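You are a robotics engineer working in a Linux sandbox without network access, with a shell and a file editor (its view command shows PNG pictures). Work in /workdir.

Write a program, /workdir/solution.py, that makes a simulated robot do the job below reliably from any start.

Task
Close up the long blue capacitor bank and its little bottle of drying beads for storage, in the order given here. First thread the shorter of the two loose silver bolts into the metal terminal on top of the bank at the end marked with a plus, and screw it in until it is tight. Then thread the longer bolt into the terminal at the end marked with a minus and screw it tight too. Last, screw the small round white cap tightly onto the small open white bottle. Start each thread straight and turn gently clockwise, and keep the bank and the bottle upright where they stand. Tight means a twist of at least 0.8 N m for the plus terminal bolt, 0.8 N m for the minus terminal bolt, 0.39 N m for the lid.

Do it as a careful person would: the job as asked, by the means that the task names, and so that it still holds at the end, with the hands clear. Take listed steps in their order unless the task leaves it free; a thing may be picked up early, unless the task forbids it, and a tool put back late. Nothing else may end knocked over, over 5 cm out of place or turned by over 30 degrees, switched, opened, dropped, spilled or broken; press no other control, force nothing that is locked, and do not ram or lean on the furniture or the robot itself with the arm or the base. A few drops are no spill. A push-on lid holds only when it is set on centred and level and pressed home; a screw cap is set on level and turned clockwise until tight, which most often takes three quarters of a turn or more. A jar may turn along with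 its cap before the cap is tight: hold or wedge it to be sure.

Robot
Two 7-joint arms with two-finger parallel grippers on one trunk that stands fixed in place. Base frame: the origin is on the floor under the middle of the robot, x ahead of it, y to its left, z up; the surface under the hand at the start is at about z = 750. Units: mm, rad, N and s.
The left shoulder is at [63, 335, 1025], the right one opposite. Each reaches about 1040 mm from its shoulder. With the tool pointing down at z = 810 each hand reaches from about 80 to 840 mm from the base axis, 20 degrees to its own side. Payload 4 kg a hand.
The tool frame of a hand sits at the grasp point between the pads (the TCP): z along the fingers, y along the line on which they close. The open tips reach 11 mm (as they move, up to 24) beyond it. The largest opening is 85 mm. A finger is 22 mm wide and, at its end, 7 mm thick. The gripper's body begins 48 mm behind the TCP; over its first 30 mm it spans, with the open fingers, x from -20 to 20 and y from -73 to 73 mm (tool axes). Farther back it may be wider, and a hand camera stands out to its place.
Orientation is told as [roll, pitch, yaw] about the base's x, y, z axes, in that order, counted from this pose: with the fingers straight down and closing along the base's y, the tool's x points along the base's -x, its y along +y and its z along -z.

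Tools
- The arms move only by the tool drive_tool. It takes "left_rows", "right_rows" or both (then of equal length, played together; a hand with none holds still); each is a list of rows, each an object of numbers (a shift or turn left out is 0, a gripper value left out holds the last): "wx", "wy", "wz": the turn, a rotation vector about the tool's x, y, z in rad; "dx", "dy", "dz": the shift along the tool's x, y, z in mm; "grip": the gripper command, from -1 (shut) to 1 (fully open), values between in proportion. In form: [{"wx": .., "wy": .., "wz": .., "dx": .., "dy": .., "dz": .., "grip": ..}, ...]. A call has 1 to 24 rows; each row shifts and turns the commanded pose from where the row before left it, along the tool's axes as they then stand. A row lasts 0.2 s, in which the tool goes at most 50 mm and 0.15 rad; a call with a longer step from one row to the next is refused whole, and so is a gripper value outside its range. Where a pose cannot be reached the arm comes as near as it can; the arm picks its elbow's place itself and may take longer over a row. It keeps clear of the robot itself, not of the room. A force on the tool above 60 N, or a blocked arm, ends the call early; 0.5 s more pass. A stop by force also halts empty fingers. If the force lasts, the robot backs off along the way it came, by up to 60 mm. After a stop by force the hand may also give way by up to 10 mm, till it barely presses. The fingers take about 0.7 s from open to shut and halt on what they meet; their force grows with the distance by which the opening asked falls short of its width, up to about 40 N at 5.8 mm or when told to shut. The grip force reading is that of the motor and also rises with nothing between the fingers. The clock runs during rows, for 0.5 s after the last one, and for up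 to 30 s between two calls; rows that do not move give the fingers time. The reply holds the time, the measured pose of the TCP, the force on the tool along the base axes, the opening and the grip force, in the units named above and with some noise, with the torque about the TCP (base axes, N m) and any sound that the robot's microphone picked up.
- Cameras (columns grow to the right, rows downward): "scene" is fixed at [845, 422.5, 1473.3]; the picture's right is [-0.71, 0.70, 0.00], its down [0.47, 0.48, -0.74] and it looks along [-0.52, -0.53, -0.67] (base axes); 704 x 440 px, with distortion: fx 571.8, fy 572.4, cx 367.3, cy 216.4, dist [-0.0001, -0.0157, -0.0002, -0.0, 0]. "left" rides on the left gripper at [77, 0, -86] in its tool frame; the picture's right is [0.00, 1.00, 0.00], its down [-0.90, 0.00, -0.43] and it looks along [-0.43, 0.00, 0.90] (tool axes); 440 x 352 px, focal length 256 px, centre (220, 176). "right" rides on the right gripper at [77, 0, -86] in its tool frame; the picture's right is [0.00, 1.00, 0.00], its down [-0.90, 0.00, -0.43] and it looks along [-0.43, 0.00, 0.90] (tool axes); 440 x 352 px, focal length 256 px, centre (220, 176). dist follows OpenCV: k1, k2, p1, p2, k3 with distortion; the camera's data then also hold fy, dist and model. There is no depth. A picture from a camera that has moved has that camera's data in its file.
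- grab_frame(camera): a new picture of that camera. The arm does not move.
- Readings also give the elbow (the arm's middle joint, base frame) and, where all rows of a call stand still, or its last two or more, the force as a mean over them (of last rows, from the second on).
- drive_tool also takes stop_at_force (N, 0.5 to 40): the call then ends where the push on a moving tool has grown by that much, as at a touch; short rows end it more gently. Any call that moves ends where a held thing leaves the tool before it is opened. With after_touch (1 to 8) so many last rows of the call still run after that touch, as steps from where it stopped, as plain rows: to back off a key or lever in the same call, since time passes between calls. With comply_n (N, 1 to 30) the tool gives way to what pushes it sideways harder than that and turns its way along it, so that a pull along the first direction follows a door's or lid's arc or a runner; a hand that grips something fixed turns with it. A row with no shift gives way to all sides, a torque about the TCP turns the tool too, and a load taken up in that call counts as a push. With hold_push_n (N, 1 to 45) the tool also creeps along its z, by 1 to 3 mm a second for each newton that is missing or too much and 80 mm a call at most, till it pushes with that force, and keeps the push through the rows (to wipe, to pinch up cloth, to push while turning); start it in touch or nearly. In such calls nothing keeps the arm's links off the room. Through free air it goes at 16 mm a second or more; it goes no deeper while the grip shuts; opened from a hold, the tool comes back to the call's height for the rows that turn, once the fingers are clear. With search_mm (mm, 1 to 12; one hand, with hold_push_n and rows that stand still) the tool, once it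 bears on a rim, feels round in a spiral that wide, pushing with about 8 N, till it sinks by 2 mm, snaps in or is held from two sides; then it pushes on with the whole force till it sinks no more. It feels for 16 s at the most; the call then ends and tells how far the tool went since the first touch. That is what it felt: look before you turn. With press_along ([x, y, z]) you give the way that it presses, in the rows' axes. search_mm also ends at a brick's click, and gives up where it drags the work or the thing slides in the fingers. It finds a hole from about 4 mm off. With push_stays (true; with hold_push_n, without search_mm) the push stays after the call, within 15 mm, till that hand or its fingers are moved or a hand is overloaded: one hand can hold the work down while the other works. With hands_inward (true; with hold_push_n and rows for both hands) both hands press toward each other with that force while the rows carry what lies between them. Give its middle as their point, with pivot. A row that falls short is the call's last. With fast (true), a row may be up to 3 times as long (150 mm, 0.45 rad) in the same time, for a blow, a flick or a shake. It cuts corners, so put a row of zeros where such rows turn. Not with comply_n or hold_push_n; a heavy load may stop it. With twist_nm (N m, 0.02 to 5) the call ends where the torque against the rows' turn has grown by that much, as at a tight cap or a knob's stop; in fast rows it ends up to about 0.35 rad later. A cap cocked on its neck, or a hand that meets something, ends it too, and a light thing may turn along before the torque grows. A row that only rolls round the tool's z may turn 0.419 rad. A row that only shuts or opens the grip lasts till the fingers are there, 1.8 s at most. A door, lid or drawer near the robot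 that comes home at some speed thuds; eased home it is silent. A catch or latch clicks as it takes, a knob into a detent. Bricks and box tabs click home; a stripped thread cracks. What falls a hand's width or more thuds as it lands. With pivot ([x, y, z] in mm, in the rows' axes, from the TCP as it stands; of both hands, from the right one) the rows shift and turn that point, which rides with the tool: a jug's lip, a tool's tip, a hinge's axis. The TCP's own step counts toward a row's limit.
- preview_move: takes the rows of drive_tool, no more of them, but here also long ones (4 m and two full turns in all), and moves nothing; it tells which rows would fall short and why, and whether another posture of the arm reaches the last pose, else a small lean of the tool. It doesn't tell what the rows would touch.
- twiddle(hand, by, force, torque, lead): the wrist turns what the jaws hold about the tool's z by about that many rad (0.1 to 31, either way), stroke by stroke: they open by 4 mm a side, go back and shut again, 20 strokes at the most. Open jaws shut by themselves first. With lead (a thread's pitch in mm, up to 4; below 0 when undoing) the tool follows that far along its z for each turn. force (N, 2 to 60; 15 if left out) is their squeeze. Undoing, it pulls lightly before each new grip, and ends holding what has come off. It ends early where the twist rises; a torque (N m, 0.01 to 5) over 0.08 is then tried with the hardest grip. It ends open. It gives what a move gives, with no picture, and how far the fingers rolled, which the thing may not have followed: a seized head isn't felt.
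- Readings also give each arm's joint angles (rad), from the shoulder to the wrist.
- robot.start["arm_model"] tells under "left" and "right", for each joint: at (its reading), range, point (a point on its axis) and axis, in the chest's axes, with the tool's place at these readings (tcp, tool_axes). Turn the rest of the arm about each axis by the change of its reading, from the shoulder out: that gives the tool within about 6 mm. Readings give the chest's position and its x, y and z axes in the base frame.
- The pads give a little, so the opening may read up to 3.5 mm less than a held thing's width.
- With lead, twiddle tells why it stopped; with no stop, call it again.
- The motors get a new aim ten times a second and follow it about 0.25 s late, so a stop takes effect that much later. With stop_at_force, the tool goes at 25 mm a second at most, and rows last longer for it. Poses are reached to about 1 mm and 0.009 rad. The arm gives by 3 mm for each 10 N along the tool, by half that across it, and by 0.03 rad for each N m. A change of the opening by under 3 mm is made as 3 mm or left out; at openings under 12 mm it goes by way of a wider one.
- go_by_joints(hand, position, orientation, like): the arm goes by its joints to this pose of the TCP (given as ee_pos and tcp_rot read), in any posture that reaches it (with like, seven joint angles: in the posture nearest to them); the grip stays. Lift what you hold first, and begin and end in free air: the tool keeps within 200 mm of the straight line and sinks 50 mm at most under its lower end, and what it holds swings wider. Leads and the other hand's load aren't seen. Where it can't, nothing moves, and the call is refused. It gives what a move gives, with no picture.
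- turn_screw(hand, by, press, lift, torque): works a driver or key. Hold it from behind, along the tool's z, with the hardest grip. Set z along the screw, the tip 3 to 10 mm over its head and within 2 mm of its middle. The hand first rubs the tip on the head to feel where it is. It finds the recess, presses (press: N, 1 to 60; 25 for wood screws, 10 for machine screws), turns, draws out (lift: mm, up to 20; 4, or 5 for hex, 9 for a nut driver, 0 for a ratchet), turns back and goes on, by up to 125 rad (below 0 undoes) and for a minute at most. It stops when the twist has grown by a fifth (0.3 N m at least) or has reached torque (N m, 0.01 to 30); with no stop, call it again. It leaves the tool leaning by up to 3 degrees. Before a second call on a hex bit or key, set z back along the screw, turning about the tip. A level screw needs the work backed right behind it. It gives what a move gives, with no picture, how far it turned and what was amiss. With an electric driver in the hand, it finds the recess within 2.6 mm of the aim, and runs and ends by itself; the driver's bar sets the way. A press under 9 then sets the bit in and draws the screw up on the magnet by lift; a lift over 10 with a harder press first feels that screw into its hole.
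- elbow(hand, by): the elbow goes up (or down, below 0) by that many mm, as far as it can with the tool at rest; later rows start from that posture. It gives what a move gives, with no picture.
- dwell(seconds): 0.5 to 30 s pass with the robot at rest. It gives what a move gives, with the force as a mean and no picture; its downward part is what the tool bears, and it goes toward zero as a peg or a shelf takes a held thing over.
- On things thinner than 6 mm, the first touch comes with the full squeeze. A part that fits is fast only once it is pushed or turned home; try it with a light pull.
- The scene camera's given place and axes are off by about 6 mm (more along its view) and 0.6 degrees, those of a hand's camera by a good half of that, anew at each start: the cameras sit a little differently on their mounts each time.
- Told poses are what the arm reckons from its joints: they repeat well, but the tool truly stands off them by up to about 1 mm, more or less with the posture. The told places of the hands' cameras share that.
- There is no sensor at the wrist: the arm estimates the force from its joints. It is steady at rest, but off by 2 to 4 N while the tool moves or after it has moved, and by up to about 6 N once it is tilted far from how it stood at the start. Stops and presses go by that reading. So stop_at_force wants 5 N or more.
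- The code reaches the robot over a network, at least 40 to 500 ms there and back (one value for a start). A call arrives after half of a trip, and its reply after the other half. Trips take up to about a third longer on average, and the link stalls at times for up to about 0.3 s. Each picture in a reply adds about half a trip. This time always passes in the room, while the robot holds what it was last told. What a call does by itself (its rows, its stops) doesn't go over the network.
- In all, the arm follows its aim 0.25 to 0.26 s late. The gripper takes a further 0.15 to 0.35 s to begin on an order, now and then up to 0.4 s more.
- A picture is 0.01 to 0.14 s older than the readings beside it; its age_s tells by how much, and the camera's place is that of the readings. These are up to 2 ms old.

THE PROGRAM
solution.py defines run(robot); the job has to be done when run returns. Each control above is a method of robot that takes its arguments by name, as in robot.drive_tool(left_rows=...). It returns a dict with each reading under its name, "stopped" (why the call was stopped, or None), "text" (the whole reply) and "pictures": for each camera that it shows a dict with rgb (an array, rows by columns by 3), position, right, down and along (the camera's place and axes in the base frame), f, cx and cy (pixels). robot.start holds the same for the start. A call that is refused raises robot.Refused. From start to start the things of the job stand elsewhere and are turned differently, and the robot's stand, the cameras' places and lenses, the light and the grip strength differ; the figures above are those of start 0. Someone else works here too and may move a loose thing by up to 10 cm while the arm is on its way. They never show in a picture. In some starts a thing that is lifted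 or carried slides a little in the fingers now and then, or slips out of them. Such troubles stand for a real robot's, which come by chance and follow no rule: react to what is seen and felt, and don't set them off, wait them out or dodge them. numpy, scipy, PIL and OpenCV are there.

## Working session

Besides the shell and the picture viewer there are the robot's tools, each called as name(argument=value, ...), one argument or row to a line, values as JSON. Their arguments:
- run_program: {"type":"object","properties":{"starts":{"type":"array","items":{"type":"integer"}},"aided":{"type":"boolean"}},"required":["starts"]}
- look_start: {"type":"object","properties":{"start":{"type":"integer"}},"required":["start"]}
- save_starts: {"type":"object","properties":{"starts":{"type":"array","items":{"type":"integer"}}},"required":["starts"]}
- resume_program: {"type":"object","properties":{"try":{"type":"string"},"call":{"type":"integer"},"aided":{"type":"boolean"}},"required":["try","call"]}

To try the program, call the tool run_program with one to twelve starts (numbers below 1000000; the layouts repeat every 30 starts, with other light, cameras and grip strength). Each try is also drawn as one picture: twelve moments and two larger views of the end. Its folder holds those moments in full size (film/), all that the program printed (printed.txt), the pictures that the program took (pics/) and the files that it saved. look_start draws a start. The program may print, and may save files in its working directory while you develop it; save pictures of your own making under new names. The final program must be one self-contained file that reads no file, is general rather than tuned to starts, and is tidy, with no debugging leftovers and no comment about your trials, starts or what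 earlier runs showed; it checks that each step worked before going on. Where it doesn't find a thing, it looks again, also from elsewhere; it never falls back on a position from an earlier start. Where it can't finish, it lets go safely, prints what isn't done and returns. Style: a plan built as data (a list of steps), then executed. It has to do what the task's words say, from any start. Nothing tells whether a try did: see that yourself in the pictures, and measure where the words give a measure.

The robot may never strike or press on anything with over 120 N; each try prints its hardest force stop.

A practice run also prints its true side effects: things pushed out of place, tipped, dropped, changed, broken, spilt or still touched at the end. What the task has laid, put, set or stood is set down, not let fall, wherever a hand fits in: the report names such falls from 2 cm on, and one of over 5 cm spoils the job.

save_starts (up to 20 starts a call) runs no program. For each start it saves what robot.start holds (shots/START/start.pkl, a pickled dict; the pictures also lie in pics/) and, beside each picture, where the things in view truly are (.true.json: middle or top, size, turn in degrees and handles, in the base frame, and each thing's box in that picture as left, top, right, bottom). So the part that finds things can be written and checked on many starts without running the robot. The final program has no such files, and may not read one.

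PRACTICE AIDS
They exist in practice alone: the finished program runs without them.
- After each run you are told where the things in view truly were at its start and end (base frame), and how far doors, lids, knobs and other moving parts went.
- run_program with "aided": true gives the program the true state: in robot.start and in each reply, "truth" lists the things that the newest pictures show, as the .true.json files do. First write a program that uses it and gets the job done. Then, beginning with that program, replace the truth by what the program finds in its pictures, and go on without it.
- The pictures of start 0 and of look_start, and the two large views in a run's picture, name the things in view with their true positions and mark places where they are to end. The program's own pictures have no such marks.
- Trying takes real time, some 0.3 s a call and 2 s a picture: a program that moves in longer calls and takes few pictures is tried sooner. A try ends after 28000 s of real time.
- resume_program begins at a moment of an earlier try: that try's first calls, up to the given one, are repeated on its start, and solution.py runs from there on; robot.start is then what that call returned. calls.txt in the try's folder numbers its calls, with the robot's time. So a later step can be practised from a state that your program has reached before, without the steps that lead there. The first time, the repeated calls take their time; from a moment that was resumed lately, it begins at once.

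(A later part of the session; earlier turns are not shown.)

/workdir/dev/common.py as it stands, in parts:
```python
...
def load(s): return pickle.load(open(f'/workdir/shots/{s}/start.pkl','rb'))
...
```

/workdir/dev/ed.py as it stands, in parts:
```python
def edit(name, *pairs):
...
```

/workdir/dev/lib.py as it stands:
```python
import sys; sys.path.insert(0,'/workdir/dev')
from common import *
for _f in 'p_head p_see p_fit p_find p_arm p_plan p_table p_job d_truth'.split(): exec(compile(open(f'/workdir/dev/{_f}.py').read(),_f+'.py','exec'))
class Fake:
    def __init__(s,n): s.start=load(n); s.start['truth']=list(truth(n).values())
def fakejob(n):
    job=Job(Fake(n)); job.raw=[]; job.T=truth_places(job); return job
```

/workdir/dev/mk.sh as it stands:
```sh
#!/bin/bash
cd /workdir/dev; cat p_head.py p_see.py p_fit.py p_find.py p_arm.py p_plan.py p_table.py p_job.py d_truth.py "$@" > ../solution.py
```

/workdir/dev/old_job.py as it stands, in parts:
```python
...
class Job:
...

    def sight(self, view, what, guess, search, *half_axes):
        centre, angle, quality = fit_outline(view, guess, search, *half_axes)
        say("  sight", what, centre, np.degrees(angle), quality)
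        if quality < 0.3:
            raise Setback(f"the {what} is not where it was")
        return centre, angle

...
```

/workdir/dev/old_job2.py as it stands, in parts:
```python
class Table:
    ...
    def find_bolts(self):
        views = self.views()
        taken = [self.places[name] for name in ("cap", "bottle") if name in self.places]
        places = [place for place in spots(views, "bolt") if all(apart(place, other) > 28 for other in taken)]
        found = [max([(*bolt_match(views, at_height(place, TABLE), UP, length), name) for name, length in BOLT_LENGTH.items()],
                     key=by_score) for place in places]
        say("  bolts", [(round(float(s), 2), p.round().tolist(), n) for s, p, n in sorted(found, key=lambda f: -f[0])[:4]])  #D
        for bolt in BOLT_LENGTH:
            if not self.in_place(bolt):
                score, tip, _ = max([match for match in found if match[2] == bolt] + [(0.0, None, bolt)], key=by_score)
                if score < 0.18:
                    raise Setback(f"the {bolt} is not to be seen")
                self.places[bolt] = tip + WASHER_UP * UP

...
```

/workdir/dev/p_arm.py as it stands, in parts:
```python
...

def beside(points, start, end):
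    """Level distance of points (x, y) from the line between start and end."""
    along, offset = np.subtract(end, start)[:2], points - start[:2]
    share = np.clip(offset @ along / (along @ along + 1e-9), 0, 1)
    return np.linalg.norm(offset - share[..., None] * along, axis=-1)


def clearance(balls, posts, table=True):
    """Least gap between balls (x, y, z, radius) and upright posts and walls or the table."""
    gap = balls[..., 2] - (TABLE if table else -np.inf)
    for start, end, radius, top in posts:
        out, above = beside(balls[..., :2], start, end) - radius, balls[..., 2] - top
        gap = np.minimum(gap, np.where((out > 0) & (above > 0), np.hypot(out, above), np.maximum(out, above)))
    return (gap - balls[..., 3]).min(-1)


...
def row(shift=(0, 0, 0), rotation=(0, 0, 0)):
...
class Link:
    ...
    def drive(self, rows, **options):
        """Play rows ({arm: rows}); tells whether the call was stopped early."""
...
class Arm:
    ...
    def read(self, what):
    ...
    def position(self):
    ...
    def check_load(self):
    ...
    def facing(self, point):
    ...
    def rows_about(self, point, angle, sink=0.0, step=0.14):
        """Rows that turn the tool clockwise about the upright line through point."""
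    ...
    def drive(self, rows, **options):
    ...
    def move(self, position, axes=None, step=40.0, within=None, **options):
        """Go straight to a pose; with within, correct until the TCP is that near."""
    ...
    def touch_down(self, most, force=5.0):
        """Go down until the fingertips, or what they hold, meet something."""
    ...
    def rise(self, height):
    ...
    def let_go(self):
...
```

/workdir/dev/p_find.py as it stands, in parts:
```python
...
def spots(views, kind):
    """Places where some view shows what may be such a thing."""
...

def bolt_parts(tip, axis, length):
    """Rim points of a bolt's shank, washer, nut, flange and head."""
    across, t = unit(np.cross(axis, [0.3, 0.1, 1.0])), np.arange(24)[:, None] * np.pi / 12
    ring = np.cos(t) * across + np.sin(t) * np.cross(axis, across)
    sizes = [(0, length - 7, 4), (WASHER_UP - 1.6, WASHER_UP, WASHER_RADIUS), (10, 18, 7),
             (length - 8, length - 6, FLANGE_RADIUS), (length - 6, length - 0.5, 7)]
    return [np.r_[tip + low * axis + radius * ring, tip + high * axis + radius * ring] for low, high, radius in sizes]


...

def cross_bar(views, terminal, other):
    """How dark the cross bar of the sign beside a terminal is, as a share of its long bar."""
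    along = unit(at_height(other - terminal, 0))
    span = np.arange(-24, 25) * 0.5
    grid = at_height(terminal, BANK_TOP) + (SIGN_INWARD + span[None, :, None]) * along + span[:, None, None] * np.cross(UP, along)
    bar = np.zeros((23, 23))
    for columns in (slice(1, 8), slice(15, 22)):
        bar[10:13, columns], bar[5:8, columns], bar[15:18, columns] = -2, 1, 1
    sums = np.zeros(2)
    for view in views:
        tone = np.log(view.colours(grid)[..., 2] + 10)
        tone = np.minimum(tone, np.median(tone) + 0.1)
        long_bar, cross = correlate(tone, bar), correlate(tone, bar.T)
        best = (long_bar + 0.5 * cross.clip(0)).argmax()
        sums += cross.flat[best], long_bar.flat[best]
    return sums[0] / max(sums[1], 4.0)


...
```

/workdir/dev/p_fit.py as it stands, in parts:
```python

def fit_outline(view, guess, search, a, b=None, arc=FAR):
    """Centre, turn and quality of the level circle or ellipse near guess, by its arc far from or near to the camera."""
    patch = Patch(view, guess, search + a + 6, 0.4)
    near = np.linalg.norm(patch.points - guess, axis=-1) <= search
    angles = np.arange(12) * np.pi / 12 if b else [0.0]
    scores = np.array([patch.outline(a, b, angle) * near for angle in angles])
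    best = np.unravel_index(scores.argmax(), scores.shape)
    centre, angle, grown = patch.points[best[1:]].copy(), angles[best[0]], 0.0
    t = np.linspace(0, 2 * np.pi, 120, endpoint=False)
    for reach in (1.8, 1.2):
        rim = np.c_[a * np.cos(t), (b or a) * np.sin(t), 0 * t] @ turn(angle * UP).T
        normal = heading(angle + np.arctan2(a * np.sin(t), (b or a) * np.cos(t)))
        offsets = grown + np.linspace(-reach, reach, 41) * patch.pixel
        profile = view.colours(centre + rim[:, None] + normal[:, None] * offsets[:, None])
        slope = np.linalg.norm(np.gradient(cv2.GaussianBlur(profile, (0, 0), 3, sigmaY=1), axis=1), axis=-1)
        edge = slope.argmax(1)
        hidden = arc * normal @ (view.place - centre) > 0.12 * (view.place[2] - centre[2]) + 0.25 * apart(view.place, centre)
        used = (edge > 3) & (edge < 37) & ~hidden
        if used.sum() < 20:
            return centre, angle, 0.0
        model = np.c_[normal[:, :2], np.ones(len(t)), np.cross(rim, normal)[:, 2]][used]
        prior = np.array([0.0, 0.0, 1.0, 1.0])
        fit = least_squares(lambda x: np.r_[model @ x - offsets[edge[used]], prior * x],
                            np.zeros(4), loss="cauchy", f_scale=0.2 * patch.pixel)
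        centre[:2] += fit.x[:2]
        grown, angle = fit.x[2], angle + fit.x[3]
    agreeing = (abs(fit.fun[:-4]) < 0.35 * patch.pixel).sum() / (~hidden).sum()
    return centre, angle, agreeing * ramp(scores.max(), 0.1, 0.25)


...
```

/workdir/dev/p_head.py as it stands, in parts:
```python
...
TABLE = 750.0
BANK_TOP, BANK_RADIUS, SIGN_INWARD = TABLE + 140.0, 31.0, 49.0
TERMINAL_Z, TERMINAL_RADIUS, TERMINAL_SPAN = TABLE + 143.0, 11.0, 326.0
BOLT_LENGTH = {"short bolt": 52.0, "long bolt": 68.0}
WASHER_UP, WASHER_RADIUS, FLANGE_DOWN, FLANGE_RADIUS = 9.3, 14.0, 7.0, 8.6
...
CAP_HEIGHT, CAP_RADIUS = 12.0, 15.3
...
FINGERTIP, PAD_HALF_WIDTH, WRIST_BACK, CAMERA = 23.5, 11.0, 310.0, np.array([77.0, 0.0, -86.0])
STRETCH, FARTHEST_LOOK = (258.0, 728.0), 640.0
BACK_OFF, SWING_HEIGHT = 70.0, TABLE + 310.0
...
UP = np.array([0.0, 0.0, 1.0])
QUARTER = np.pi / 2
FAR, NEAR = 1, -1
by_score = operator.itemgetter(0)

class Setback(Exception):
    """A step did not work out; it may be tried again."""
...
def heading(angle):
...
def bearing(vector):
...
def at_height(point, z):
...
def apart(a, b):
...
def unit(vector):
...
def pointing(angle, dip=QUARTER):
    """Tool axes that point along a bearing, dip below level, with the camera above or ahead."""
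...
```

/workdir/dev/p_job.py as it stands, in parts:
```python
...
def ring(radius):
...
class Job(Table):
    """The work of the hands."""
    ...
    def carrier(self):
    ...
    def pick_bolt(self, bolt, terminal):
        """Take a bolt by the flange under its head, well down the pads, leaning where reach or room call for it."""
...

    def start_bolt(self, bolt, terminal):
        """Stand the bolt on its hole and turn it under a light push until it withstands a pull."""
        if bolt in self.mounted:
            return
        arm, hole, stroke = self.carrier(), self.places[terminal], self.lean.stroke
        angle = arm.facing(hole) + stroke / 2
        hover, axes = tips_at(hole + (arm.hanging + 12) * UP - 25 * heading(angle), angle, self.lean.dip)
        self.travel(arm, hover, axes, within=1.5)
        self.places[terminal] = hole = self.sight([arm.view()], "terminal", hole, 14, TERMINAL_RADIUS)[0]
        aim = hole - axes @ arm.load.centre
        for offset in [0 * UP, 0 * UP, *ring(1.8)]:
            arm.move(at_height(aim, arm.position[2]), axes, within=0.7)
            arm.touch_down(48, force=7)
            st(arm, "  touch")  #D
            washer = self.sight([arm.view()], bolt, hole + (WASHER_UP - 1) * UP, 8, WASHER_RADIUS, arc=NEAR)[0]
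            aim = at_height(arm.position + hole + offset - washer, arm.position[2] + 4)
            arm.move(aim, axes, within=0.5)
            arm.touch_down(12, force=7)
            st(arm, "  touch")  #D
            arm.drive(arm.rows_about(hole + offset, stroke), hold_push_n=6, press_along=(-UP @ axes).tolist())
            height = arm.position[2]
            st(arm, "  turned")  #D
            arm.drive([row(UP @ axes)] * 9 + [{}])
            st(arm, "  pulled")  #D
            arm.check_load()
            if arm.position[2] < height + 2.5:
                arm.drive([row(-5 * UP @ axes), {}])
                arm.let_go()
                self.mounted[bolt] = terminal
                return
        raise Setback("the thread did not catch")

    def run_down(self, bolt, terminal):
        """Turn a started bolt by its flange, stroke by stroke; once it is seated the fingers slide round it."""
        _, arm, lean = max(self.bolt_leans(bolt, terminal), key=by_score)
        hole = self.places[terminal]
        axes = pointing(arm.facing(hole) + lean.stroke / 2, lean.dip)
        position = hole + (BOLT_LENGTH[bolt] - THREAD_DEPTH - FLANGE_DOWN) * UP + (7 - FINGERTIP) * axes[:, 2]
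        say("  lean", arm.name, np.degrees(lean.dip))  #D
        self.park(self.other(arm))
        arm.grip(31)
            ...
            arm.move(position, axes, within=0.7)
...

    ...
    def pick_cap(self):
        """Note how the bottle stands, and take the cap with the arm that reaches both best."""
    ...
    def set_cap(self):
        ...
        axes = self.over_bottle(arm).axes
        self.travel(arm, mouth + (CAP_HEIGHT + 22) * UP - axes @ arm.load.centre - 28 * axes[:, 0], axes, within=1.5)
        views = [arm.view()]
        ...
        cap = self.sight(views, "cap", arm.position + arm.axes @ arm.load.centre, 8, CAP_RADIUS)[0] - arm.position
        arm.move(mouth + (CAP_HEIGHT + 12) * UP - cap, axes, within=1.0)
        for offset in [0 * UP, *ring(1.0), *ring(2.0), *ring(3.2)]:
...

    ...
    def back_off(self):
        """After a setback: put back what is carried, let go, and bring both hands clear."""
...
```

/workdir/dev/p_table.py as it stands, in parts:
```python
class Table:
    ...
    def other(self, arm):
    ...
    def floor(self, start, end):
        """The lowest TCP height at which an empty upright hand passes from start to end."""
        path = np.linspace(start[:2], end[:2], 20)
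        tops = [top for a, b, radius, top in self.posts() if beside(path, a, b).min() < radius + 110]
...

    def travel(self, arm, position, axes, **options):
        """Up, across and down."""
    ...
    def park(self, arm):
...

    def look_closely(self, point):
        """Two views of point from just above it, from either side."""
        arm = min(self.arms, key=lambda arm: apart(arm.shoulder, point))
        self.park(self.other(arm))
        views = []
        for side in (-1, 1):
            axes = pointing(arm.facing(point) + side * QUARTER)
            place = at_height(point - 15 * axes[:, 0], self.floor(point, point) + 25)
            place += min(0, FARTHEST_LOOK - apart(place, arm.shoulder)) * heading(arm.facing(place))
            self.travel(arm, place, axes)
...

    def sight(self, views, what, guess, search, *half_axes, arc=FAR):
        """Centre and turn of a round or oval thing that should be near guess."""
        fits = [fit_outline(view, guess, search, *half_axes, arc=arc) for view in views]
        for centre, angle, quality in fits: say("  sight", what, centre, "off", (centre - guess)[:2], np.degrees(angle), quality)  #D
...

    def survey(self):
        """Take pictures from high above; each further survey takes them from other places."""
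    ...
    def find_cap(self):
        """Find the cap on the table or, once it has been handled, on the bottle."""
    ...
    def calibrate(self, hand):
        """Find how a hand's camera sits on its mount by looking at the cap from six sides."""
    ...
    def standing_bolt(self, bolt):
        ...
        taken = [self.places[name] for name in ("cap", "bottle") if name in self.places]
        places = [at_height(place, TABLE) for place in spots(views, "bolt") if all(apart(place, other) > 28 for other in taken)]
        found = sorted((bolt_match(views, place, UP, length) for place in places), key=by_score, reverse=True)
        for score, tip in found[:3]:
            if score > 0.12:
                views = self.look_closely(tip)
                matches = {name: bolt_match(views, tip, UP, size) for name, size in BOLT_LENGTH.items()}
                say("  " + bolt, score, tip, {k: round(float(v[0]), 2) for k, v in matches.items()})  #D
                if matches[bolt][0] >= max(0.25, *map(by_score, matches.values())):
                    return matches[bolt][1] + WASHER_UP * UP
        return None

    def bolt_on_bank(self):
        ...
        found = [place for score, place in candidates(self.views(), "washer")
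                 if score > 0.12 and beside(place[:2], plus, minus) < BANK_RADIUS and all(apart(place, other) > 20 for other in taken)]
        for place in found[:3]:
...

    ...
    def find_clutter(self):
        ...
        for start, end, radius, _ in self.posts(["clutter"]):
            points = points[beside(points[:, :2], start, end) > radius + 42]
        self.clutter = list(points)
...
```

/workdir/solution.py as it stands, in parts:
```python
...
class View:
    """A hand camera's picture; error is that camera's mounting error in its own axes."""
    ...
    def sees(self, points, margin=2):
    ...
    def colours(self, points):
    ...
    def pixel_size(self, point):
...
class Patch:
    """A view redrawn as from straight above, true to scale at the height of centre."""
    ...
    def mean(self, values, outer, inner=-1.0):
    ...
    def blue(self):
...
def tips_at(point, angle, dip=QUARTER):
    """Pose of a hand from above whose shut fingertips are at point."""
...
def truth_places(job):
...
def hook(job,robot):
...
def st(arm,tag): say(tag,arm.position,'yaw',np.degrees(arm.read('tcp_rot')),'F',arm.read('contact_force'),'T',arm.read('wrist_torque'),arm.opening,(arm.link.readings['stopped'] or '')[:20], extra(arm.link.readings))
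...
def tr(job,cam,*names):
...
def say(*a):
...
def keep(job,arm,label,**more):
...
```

```bash
cd /workdir/dev; mkdir -p bak; cp p_*.py bak/; cat > /tmp/ed1.py <<'EOF'
import sys; sys.path.insert(0,'/workdir/dev')
from ed import edit
s=open('p_find.py').read()
a=s.index('def bolt_parts'); b=s.index('def cross_bar')
s=s[:a]+'''def bolt_shape(axis, length):
    """Rim points of a bolt's shank, washer, nut, flange and head, from its middle; axis runs from tip to head."""
    across, t = unit(np.cross(axis, [0.3, 0.1, 1.0])), np.arange(24)[:, None] * np.pi / 12
    rim = np.cos(t) * across + np.sin(t) * np.cross(axis, across)
    sizes = [(0, length - 7, 4), (WASHER_UP - 1.6, WASHER_UP, WASHER_RADIUS), (10, 18, 7),
             (length - 8, length - 6, FLANGE_RADIUS), (length - 6, length - 0.5, 7)]
    return np.array([np.r_[low * axis + radius * rim, high * axis + radius * rim] for low, high, radius in sizes]) - length / 2 * axis


def lying(length, angles):
    """Height of the middle, and axes, of a bolt that rests on washer and flange with its head toward each bearing."""
    slope = np.arctan2(WASHER_RADIUS - FLANGE_RADIUS, length - FLANGE_DOWN - WASHER_UP)
    return TABLE + FLANGE_RADIUS + (length / 2 - FLANGE_DOWN) * np.sin(slope), np.cos(slope) * heading(angles) - np.sin(slope) * UP


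def correlate(image, kernel):
    return cv2.matchTemplate(np.asarray(image, np.float32), np.asarray(kernel, np.float32), cv2.TM_CCORR)


def silhouette_match(view, middle, shapes, search):
    """For each shape and each level shift of it: how well edges follow its outline, and how much of it is in sight."""
    rays = middle + shapes - view.place
    flats = (view.place - middle + rays * (middle[2] - view.place[2]) / rays[..., 2:])[..., :2]
    half, found = int(abs(flats).max()) + 9, []
    patch = Patch(view, middle, half + search, 1.0)
    bank = cv2.morphologyEx(patch.blue().astype(np.uint8), cv2.MORPH_OPEN, np.ones((5, 5)))
    free = (1 - cv2.dilate(bank, np.ones((7, 7)))) * patch.seen
    for flat in flats:
        mask = np.zeros((4 * half + 2,) * 2, np.uint8)
        for corners in np.rint((flat + half + 0.25) * 32).astype(np.int32):
            cv2.fillConvexPoly(mask, cv2.convexHull(corners), 1, shift=4)
        mask = cv2.resize(mask.astype(np.float32), None, fx=0.5, fy=0.5, interpolation=cv2.INTER_AREA)
        down, right = np.gradient(cv2.GaussianBlur(mask, (0, 0), 0.7))
        rim = np.hypot(down, right)
        outline = (right + 1j * down) ** 2 / (rim + 1e-6) / rim.sum()
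        band = abs(cv2.distanceTransform((mask < 0.5).astype(np.uint8), cv2.DIST_L2, 3) - 2.5 * patch.pixel - 3) < 2
        edges = cv2.dilate(sum(correlate(part(patch.grain) * free, part(outline)) for part in (np.real, np.imag)), np.ones((3, 3)))
        found.append((edges - 0.5 * correlate(patch.busy * free, band / band.sum()), correlate(free, rim / rim.sum())))
    return np.swapaxes(found, 0, 1)


def bolt_match(views, middle, axes, length, search=8):
    """How much the views show a bolt of that length near middle along one of the axes; then its middle and its axis."""
    total, weights = np.zeros((len(axes),) + (2 * search + 1,) * 2), 0.3
    shapes = np.array([bolt_shape(axis, length) for axis in axes])
    for view in views:
        if view.sees(middle, 20) and apart(view.place, middle) < 1.5 * (view.place[2] - TABLE):
            match, in_sight = silhouette_match(view, middle, shapes, search)
            weight = in_sight * min(1.0, 1.2 / view.pixel_size(middle)) ** 2
            total, weights = total + weight * match, weights + weight * in_sight
    score = total / weights
    best, y, x = np.unravel_index(score.argmax(), score.shape)
    return score[best, y, x], middle + [x - search, y - search, 0], axes[best]


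def standing_match(views, place, length):
    return bolt_match(views, at_height(place, TABLE + length / 2), [UP], length)


def lying_match(views, place, length, search, angles=np.arange(24) * np.pi / 12):
    height, axes = lying(length, angles)
    return bolt_match(views, at_height(place, height), axes, length, search)


def rim_ahead(view, washer, forward):
    """How far a held washer, seen against the blue bank, lies ahead of where it is thought to be."""
    shifts = np.arange(-32, 33) / 4
    arc = washer + (WASHER_RADIUS + 0.7) * heading(bearing(forward) + np.linspace(-0.4, 0.4, 15))
    rgb = view.colours(arc + shifts[:, None, None] * forward).mean(1)
    step = np.gradient(rgb[:, 2] / (rgb.sum(1) + 10))
    return shifts[step.argmax()] if step.max() > 0.03 else None


'''+s[b:]
open('p_find.py','w').write(s)
edit('p_fit.py',('b=None, arc=FAR):\n    """Centre, turn and quality of the level circle or ellipse near guess, by its arc far from or near to the camera."""','b=None):\n    """Centre, turn and quality of the level circle or ellipse near guess; the arc toward the camera does not count."""'),('hidden = arc * normal','hidden = normal'))
edit('p_head.py',('FAR, NEAR = 1, -1\n',''))
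edit('p_arm.py',('''def beside(points, start, end):
    """Level distance of points (x, y) from the line between start and end."""
    along, offset = np.subtract(end, start)[:2], points - start[:2]
    share = np.clip(offset @ along / (along @ along + 1e-9), 0, 1)
    return np.linalg.norm(offset - share[..., None] * along, axis=-1)
''','''def off_line(points, start, end):
    """Level offset of points from the line between start and end."""
    along, offset = np.subtract(end, start)[:2], points[..., :2] - start[:2]
    return offset - np.clip(offset @ along / (along @ along + 1e-9), 0, 1)[..., None] * along


def beside(points, start, end):
    return np.linalg.norm(off_line(points, start, end), axis=-1)
'''),('beside(balls[..., :2], start','beside(balls, start'))
edit('p_table.py',('''    def look_closely(self, point):
        """Two views of point from just above it, from either side."""
        arm = min(self.arms, key=lambda arm: apart(arm.shoulder, point))
        self.park(self.other(arm))
        views = []
        for side in (-1, 1):
            axes = pointing(arm.facing(point) + side * QUARTER)
            place = at_height(point - 15 * axes[:, 0], self.floor(point, point) + 25)
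''','''    def look_closely(self, point, slant=0.28):
        """Two views of point from just above it, from either side; beside the bank they run along its wall."""
        arm = min(self.arms, key=lambda arm: apart(arm.shoulder, point))
        self.park(self.other(arm))
        away, views = off_line(point, self.places["plus"], self.places["minus"]), []
        angle = bearing(away) if BANK_RADIUS < np.linalg.norm(away) < 160 else arm.facing(point)
        height = self.floor(point, point) + 25
        for side in (-1, 1):
            axes = pointing(angle + side * QUARTER)
            place = at_height(point + (slant * (height - CAMERA[2] - TABLE) - CAMERA[0]) * axes[:, 0], height)
'''),('*half_axes, arc=FAR):','*half_axes):'),('*half_axes, arc=arc)','*half_axes)'),
('beside(place[:2], plus','beside(place, plus'),('beside(points[:, :2], start','beside(points, start'),
('np.linspace(start[:2], end[:2], 20)','np.linspace(start, end, 20)'),
('''        places = [at_height(place, TABLE) for place in spots(views, "bolt") if all(apart(place, other) > 28 for other in taken)]
        found = sorted((bolt_match(views, place, UP, length) for place in places), key=by_score, reverse=True)
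        for score, tip in found[:3]:
            if score > 0.12:
                views = self.look_closely(tip)
                matches = {name: bolt_match(views, tip, UP, size) for name, size in BOLT_LENGTH.items()}
                say("  " + bolt, score, tip, {k: round(float(v[0]), 2) for k, v in matches.items()})  #D
                if matches[bolt][0] >= max(0.25, *map(by_score, matches.values())):
                    return matches[bolt][1] + WASHER_UP * UP
''','''        places = [place for place in spots(views, "bolt") if all(apart(place, other) > 28 for other in taken)]
        found = sorted((standing_match(views, place, length) for place in places), key=by_score, reverse=True)
        for score, place, _ in found[:3]:
            if score > 0.12:
                views = self.look_closely(place, SLANT)
                matches = {name: standing_match(views, place, size) for name, size in BOLT_LENGTH.items()}
                say("  " + bolt, score, place, {k: round(float(v[0]), 2) for k, v in matches.items()})  #D
                if matches[bolt][0] >= max(0.25, *map(by_score, matches.values())):
                    return at_height(matches[bolt][1], TABLE + WASHER_UP)
'''))
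edit('p_head.py',('STRETCH, FARTHEST_LOOK = (258.0, 728.0), 640.0','STRETCH, FARTHEST_LOOK, SLANT = (258.0, 728.0), 640.0, 0.65'))
s=open('p_job.py').read()
a=s.index('    def start_bolt'); b=s.index('    def run_down')
s=s[:a]+'''    def start_bolt(self, bolt, terminal):
        """Stand the bolt on its hole and turn it until it catches; the height at which it touches tells if it has slid."""
        if bolt in self.mounted:
            return
        arm, hole, stroke = self.carrier(), self.places[terminal], self.lean.stroke
        angle = arm.facing(hole) + stroke / 2
        hover, axes = tips_at(hole + (arm.hanging + 12) * UP - 25 * heading(angle), angle, self.lean.dip)
        washer = axes @ arm.load.centre
        for offset in [0 * UP] * 3 + ring(1.8):
            self.travel(arm, hover, axes, within=1.5)
            self.places[terminal] = hole = self.sight([arm.view()], "terminal", hole, 14, TERMINAL_RADIUS)[0]
            arm.move(at_height(hole + offset - washer, TERMINAL_Z + WASHER_UP + 15 - washer[2]), axes, within=0.7, stop_at_force=10)
            arm.touch_down(24, force=7)
            slid = arm.position[2] + washer[2] - TERMINAL_Z - WASHER_UP
            st(arm, f"  touch slid {slid:.1f}")  #D
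            tr(self, arm.name, terminal + " terminal bolt")  #D
            washer[2] -= slid
            if abs(slid) < 1.5 and self.catch_thread(arm, hole + offset, stroke):
                self.mounted[bolt] = terminal
                return
            arm.rise(4)
            arm.move(at_height(hole + 10 * heading(angle) - washer, arm.position[2]), axes, within=1.0)
            ahead = rim_ahead(arm.view(), arm.position + washer, heading(angle))
            say("  ahead", ahead)  #D
            keep(self, arm, "ahead", washer=washer.copy(), angle=angle)  #D
            if ahead is None:
                raise Setback(f"the {bolt} is askew in the fingers")
            washer += ahead * heading(angle)
        raise Setback("the thread did not catch")

    def catch_thread(self, arm, hole, stroke):
        """Turn the bolt gently under a light push, and let go if it then withstands a pull."""
        arm.drive(arm.rows_about(hole, stroke), hold_push_n=6, press_along=(-UP @ arm.axes).tolist())
        height = arm.position[2]
        st(arm, "  turned")  #D
        arm.drive([row(UP @ arm.axes)] * 9 + [{}])
        st(arm, "  pulled")  #D
        arm.check_load()
        if arm.position[2] > height + 2.5:
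            return False
        arm.drive([row(-5 * UP @ arm.axes), {}])
        arm.let_go()
        return True

'''+s[b:]
open('p_job.py','w').write(s)
edit('p_job.py',('mouth + (CAP_HEIGHT + 22) * UP - axes @ arm.load.centre - 28 * axes[:, 0], axes','mouth + (CAP_HEIGHT + 62) * UP - axes @ arm.load.centre, axes'),
('arm.move(mouth + (CAP_HEIGHT + 12) * UP - cap, axes, within=1.0)','arm.move(mouth + (CAP_HEIGHT + 12) * UP - cap, axes, within=1.0, stop_at_force=15)'))
EOF
python /tmp/ed1.py; cat > e41.py <<'EOF'

def run(robot):
    job=Job(robot); hook(job,robot)
    job.survey(); job.find_cap(); job.calibrate('left'); job.calibrate('right'); T=truth_places(job)
    DATA={}
    def pack(views):
        out=[]
        for v in views:
            p=dict(v.picture); p['png']=cv2.imencode('.png',np.asarray(p.pop('rgb')))[1]
            arm=next(a for a,q in job.pictures if q is v.picture)
            out.append((p,arm.camera_error))
        return out
    def now(first):
        T={}
        for o in job.raw[first:]:
            for t in o.get('truth',[]): T[t['name']]=t
        return T
    def save(): pickle.dump(DATA,open('ident.pkl','wb'))
    DATA['T']=T; DATA['places']=dict(job.places); DATA['survey']=pack(job.views()); DATA['close']=[]
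    views=job.views()
    found=sorted((max((standing_match(views,p,L) for L in (52,68)),key=by_score) for p in spots(views,'bolt') if all(apart(p,job.places[n])>28 for n in ('cap','bottle','short bolt','long bolt'))),key=by_score,reverse=True)
    for name,p in [(n,job.places[n]) for n in BOLT_LENGTH]+[('false',f[1]) for f in found[:3]]:
        try:
            vs=job.look_closely(p,SLANT); DATA['close'].append((name,p,pack(vs)))
            say(name,p,[round(float(standing_match(vs,p,L)[0]),2) for L in (52,68)])
        except Setback as e: say('SETBACK',e)
    save()
    rng=np.random.default_rng(int(abs(job.places['plus'][0])*10))
    DATA['drops']={}
    for bolt,term in (('short bolt','plus'),('long bolt','minus'),('cap','bottle')):
        try:
            start=job.places[bolt]
            job.pick_bolt(bolt,term) if bolt!='cap' else job.pick_cap()
            arm=job.carrier(); u=rng.uniform(0.1,1.0); p=start+u*(job.places[term]-start)
            job.travel(arm,at_height(p,job.floor(start,job.places[term])+arm.hanging),arm.axes)
            DATA['drops'][bolt]=arm.position; say('drop',bolt,u,arm.position)
            arm.let_go(); job.park(arm)
        except Setback as e:
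            say('SETBACK',e); job.back_off()
    first=len(job.raw); job.survey(); T2=now(first); DATA['T2']=T2; DATA['survey2']=pack(job.views()); DATA['close2']=[]
    for name,tn in (('short bolt','plus terminal bolt'),('long bolt','minus terminal bolt'),('cap','lid')):
        if tn in T2:
            say(name,{k:v for k,v in T2[tn].items() if k not in('box','name','size')},[T2[n]['centre'] for n in T2 if n.startswith(tn[:-4]) and n!=tn])
            try:
                p=np.array(T2[tn]['centre']); DATA['close2'].append((name,p,pack(job.look_closely(p,SLANT))))
            except Setback as e: say('SETBACK',e)
        else: say(name,'unseen')
    DATA['T2']=now(first); save()
EOF
./mk.sh e41.py; python -c "import ast;ast.parse(open('/workdir/solution.py').read())"; OMP_NUM_THREADS=1 python - <<'EOF'
from lib import *
d=pickle.load(open('/workdir/runs/034_start60/data.pkl','rb'))
print(type(d['survey'][0]))
import time
j=fakejob(0); vs=[View(j.link.robot.start['pictures'][a]) for a in ('left','right')]
t=time.time(); print(standing_match(vs,j.places['short bolt'],52), time.time()-t)
t=time.time(); print(lying_match(vs,j.places['short bolt'],52,60), time.time()-t)
EOF
```

```text
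<class 'tuple'>
(np.float64(0.3630208308445652), array([ 381., -130.,  776.]), array([0., 0., 1.])) 0.012150287628173828
(np.float64(0.08525156705835332), array([ 435.       , -177.       ,  761.4416256]), array([-0.95506183,  0.25590805, -0.14955924])) 0.12232184410095215
```

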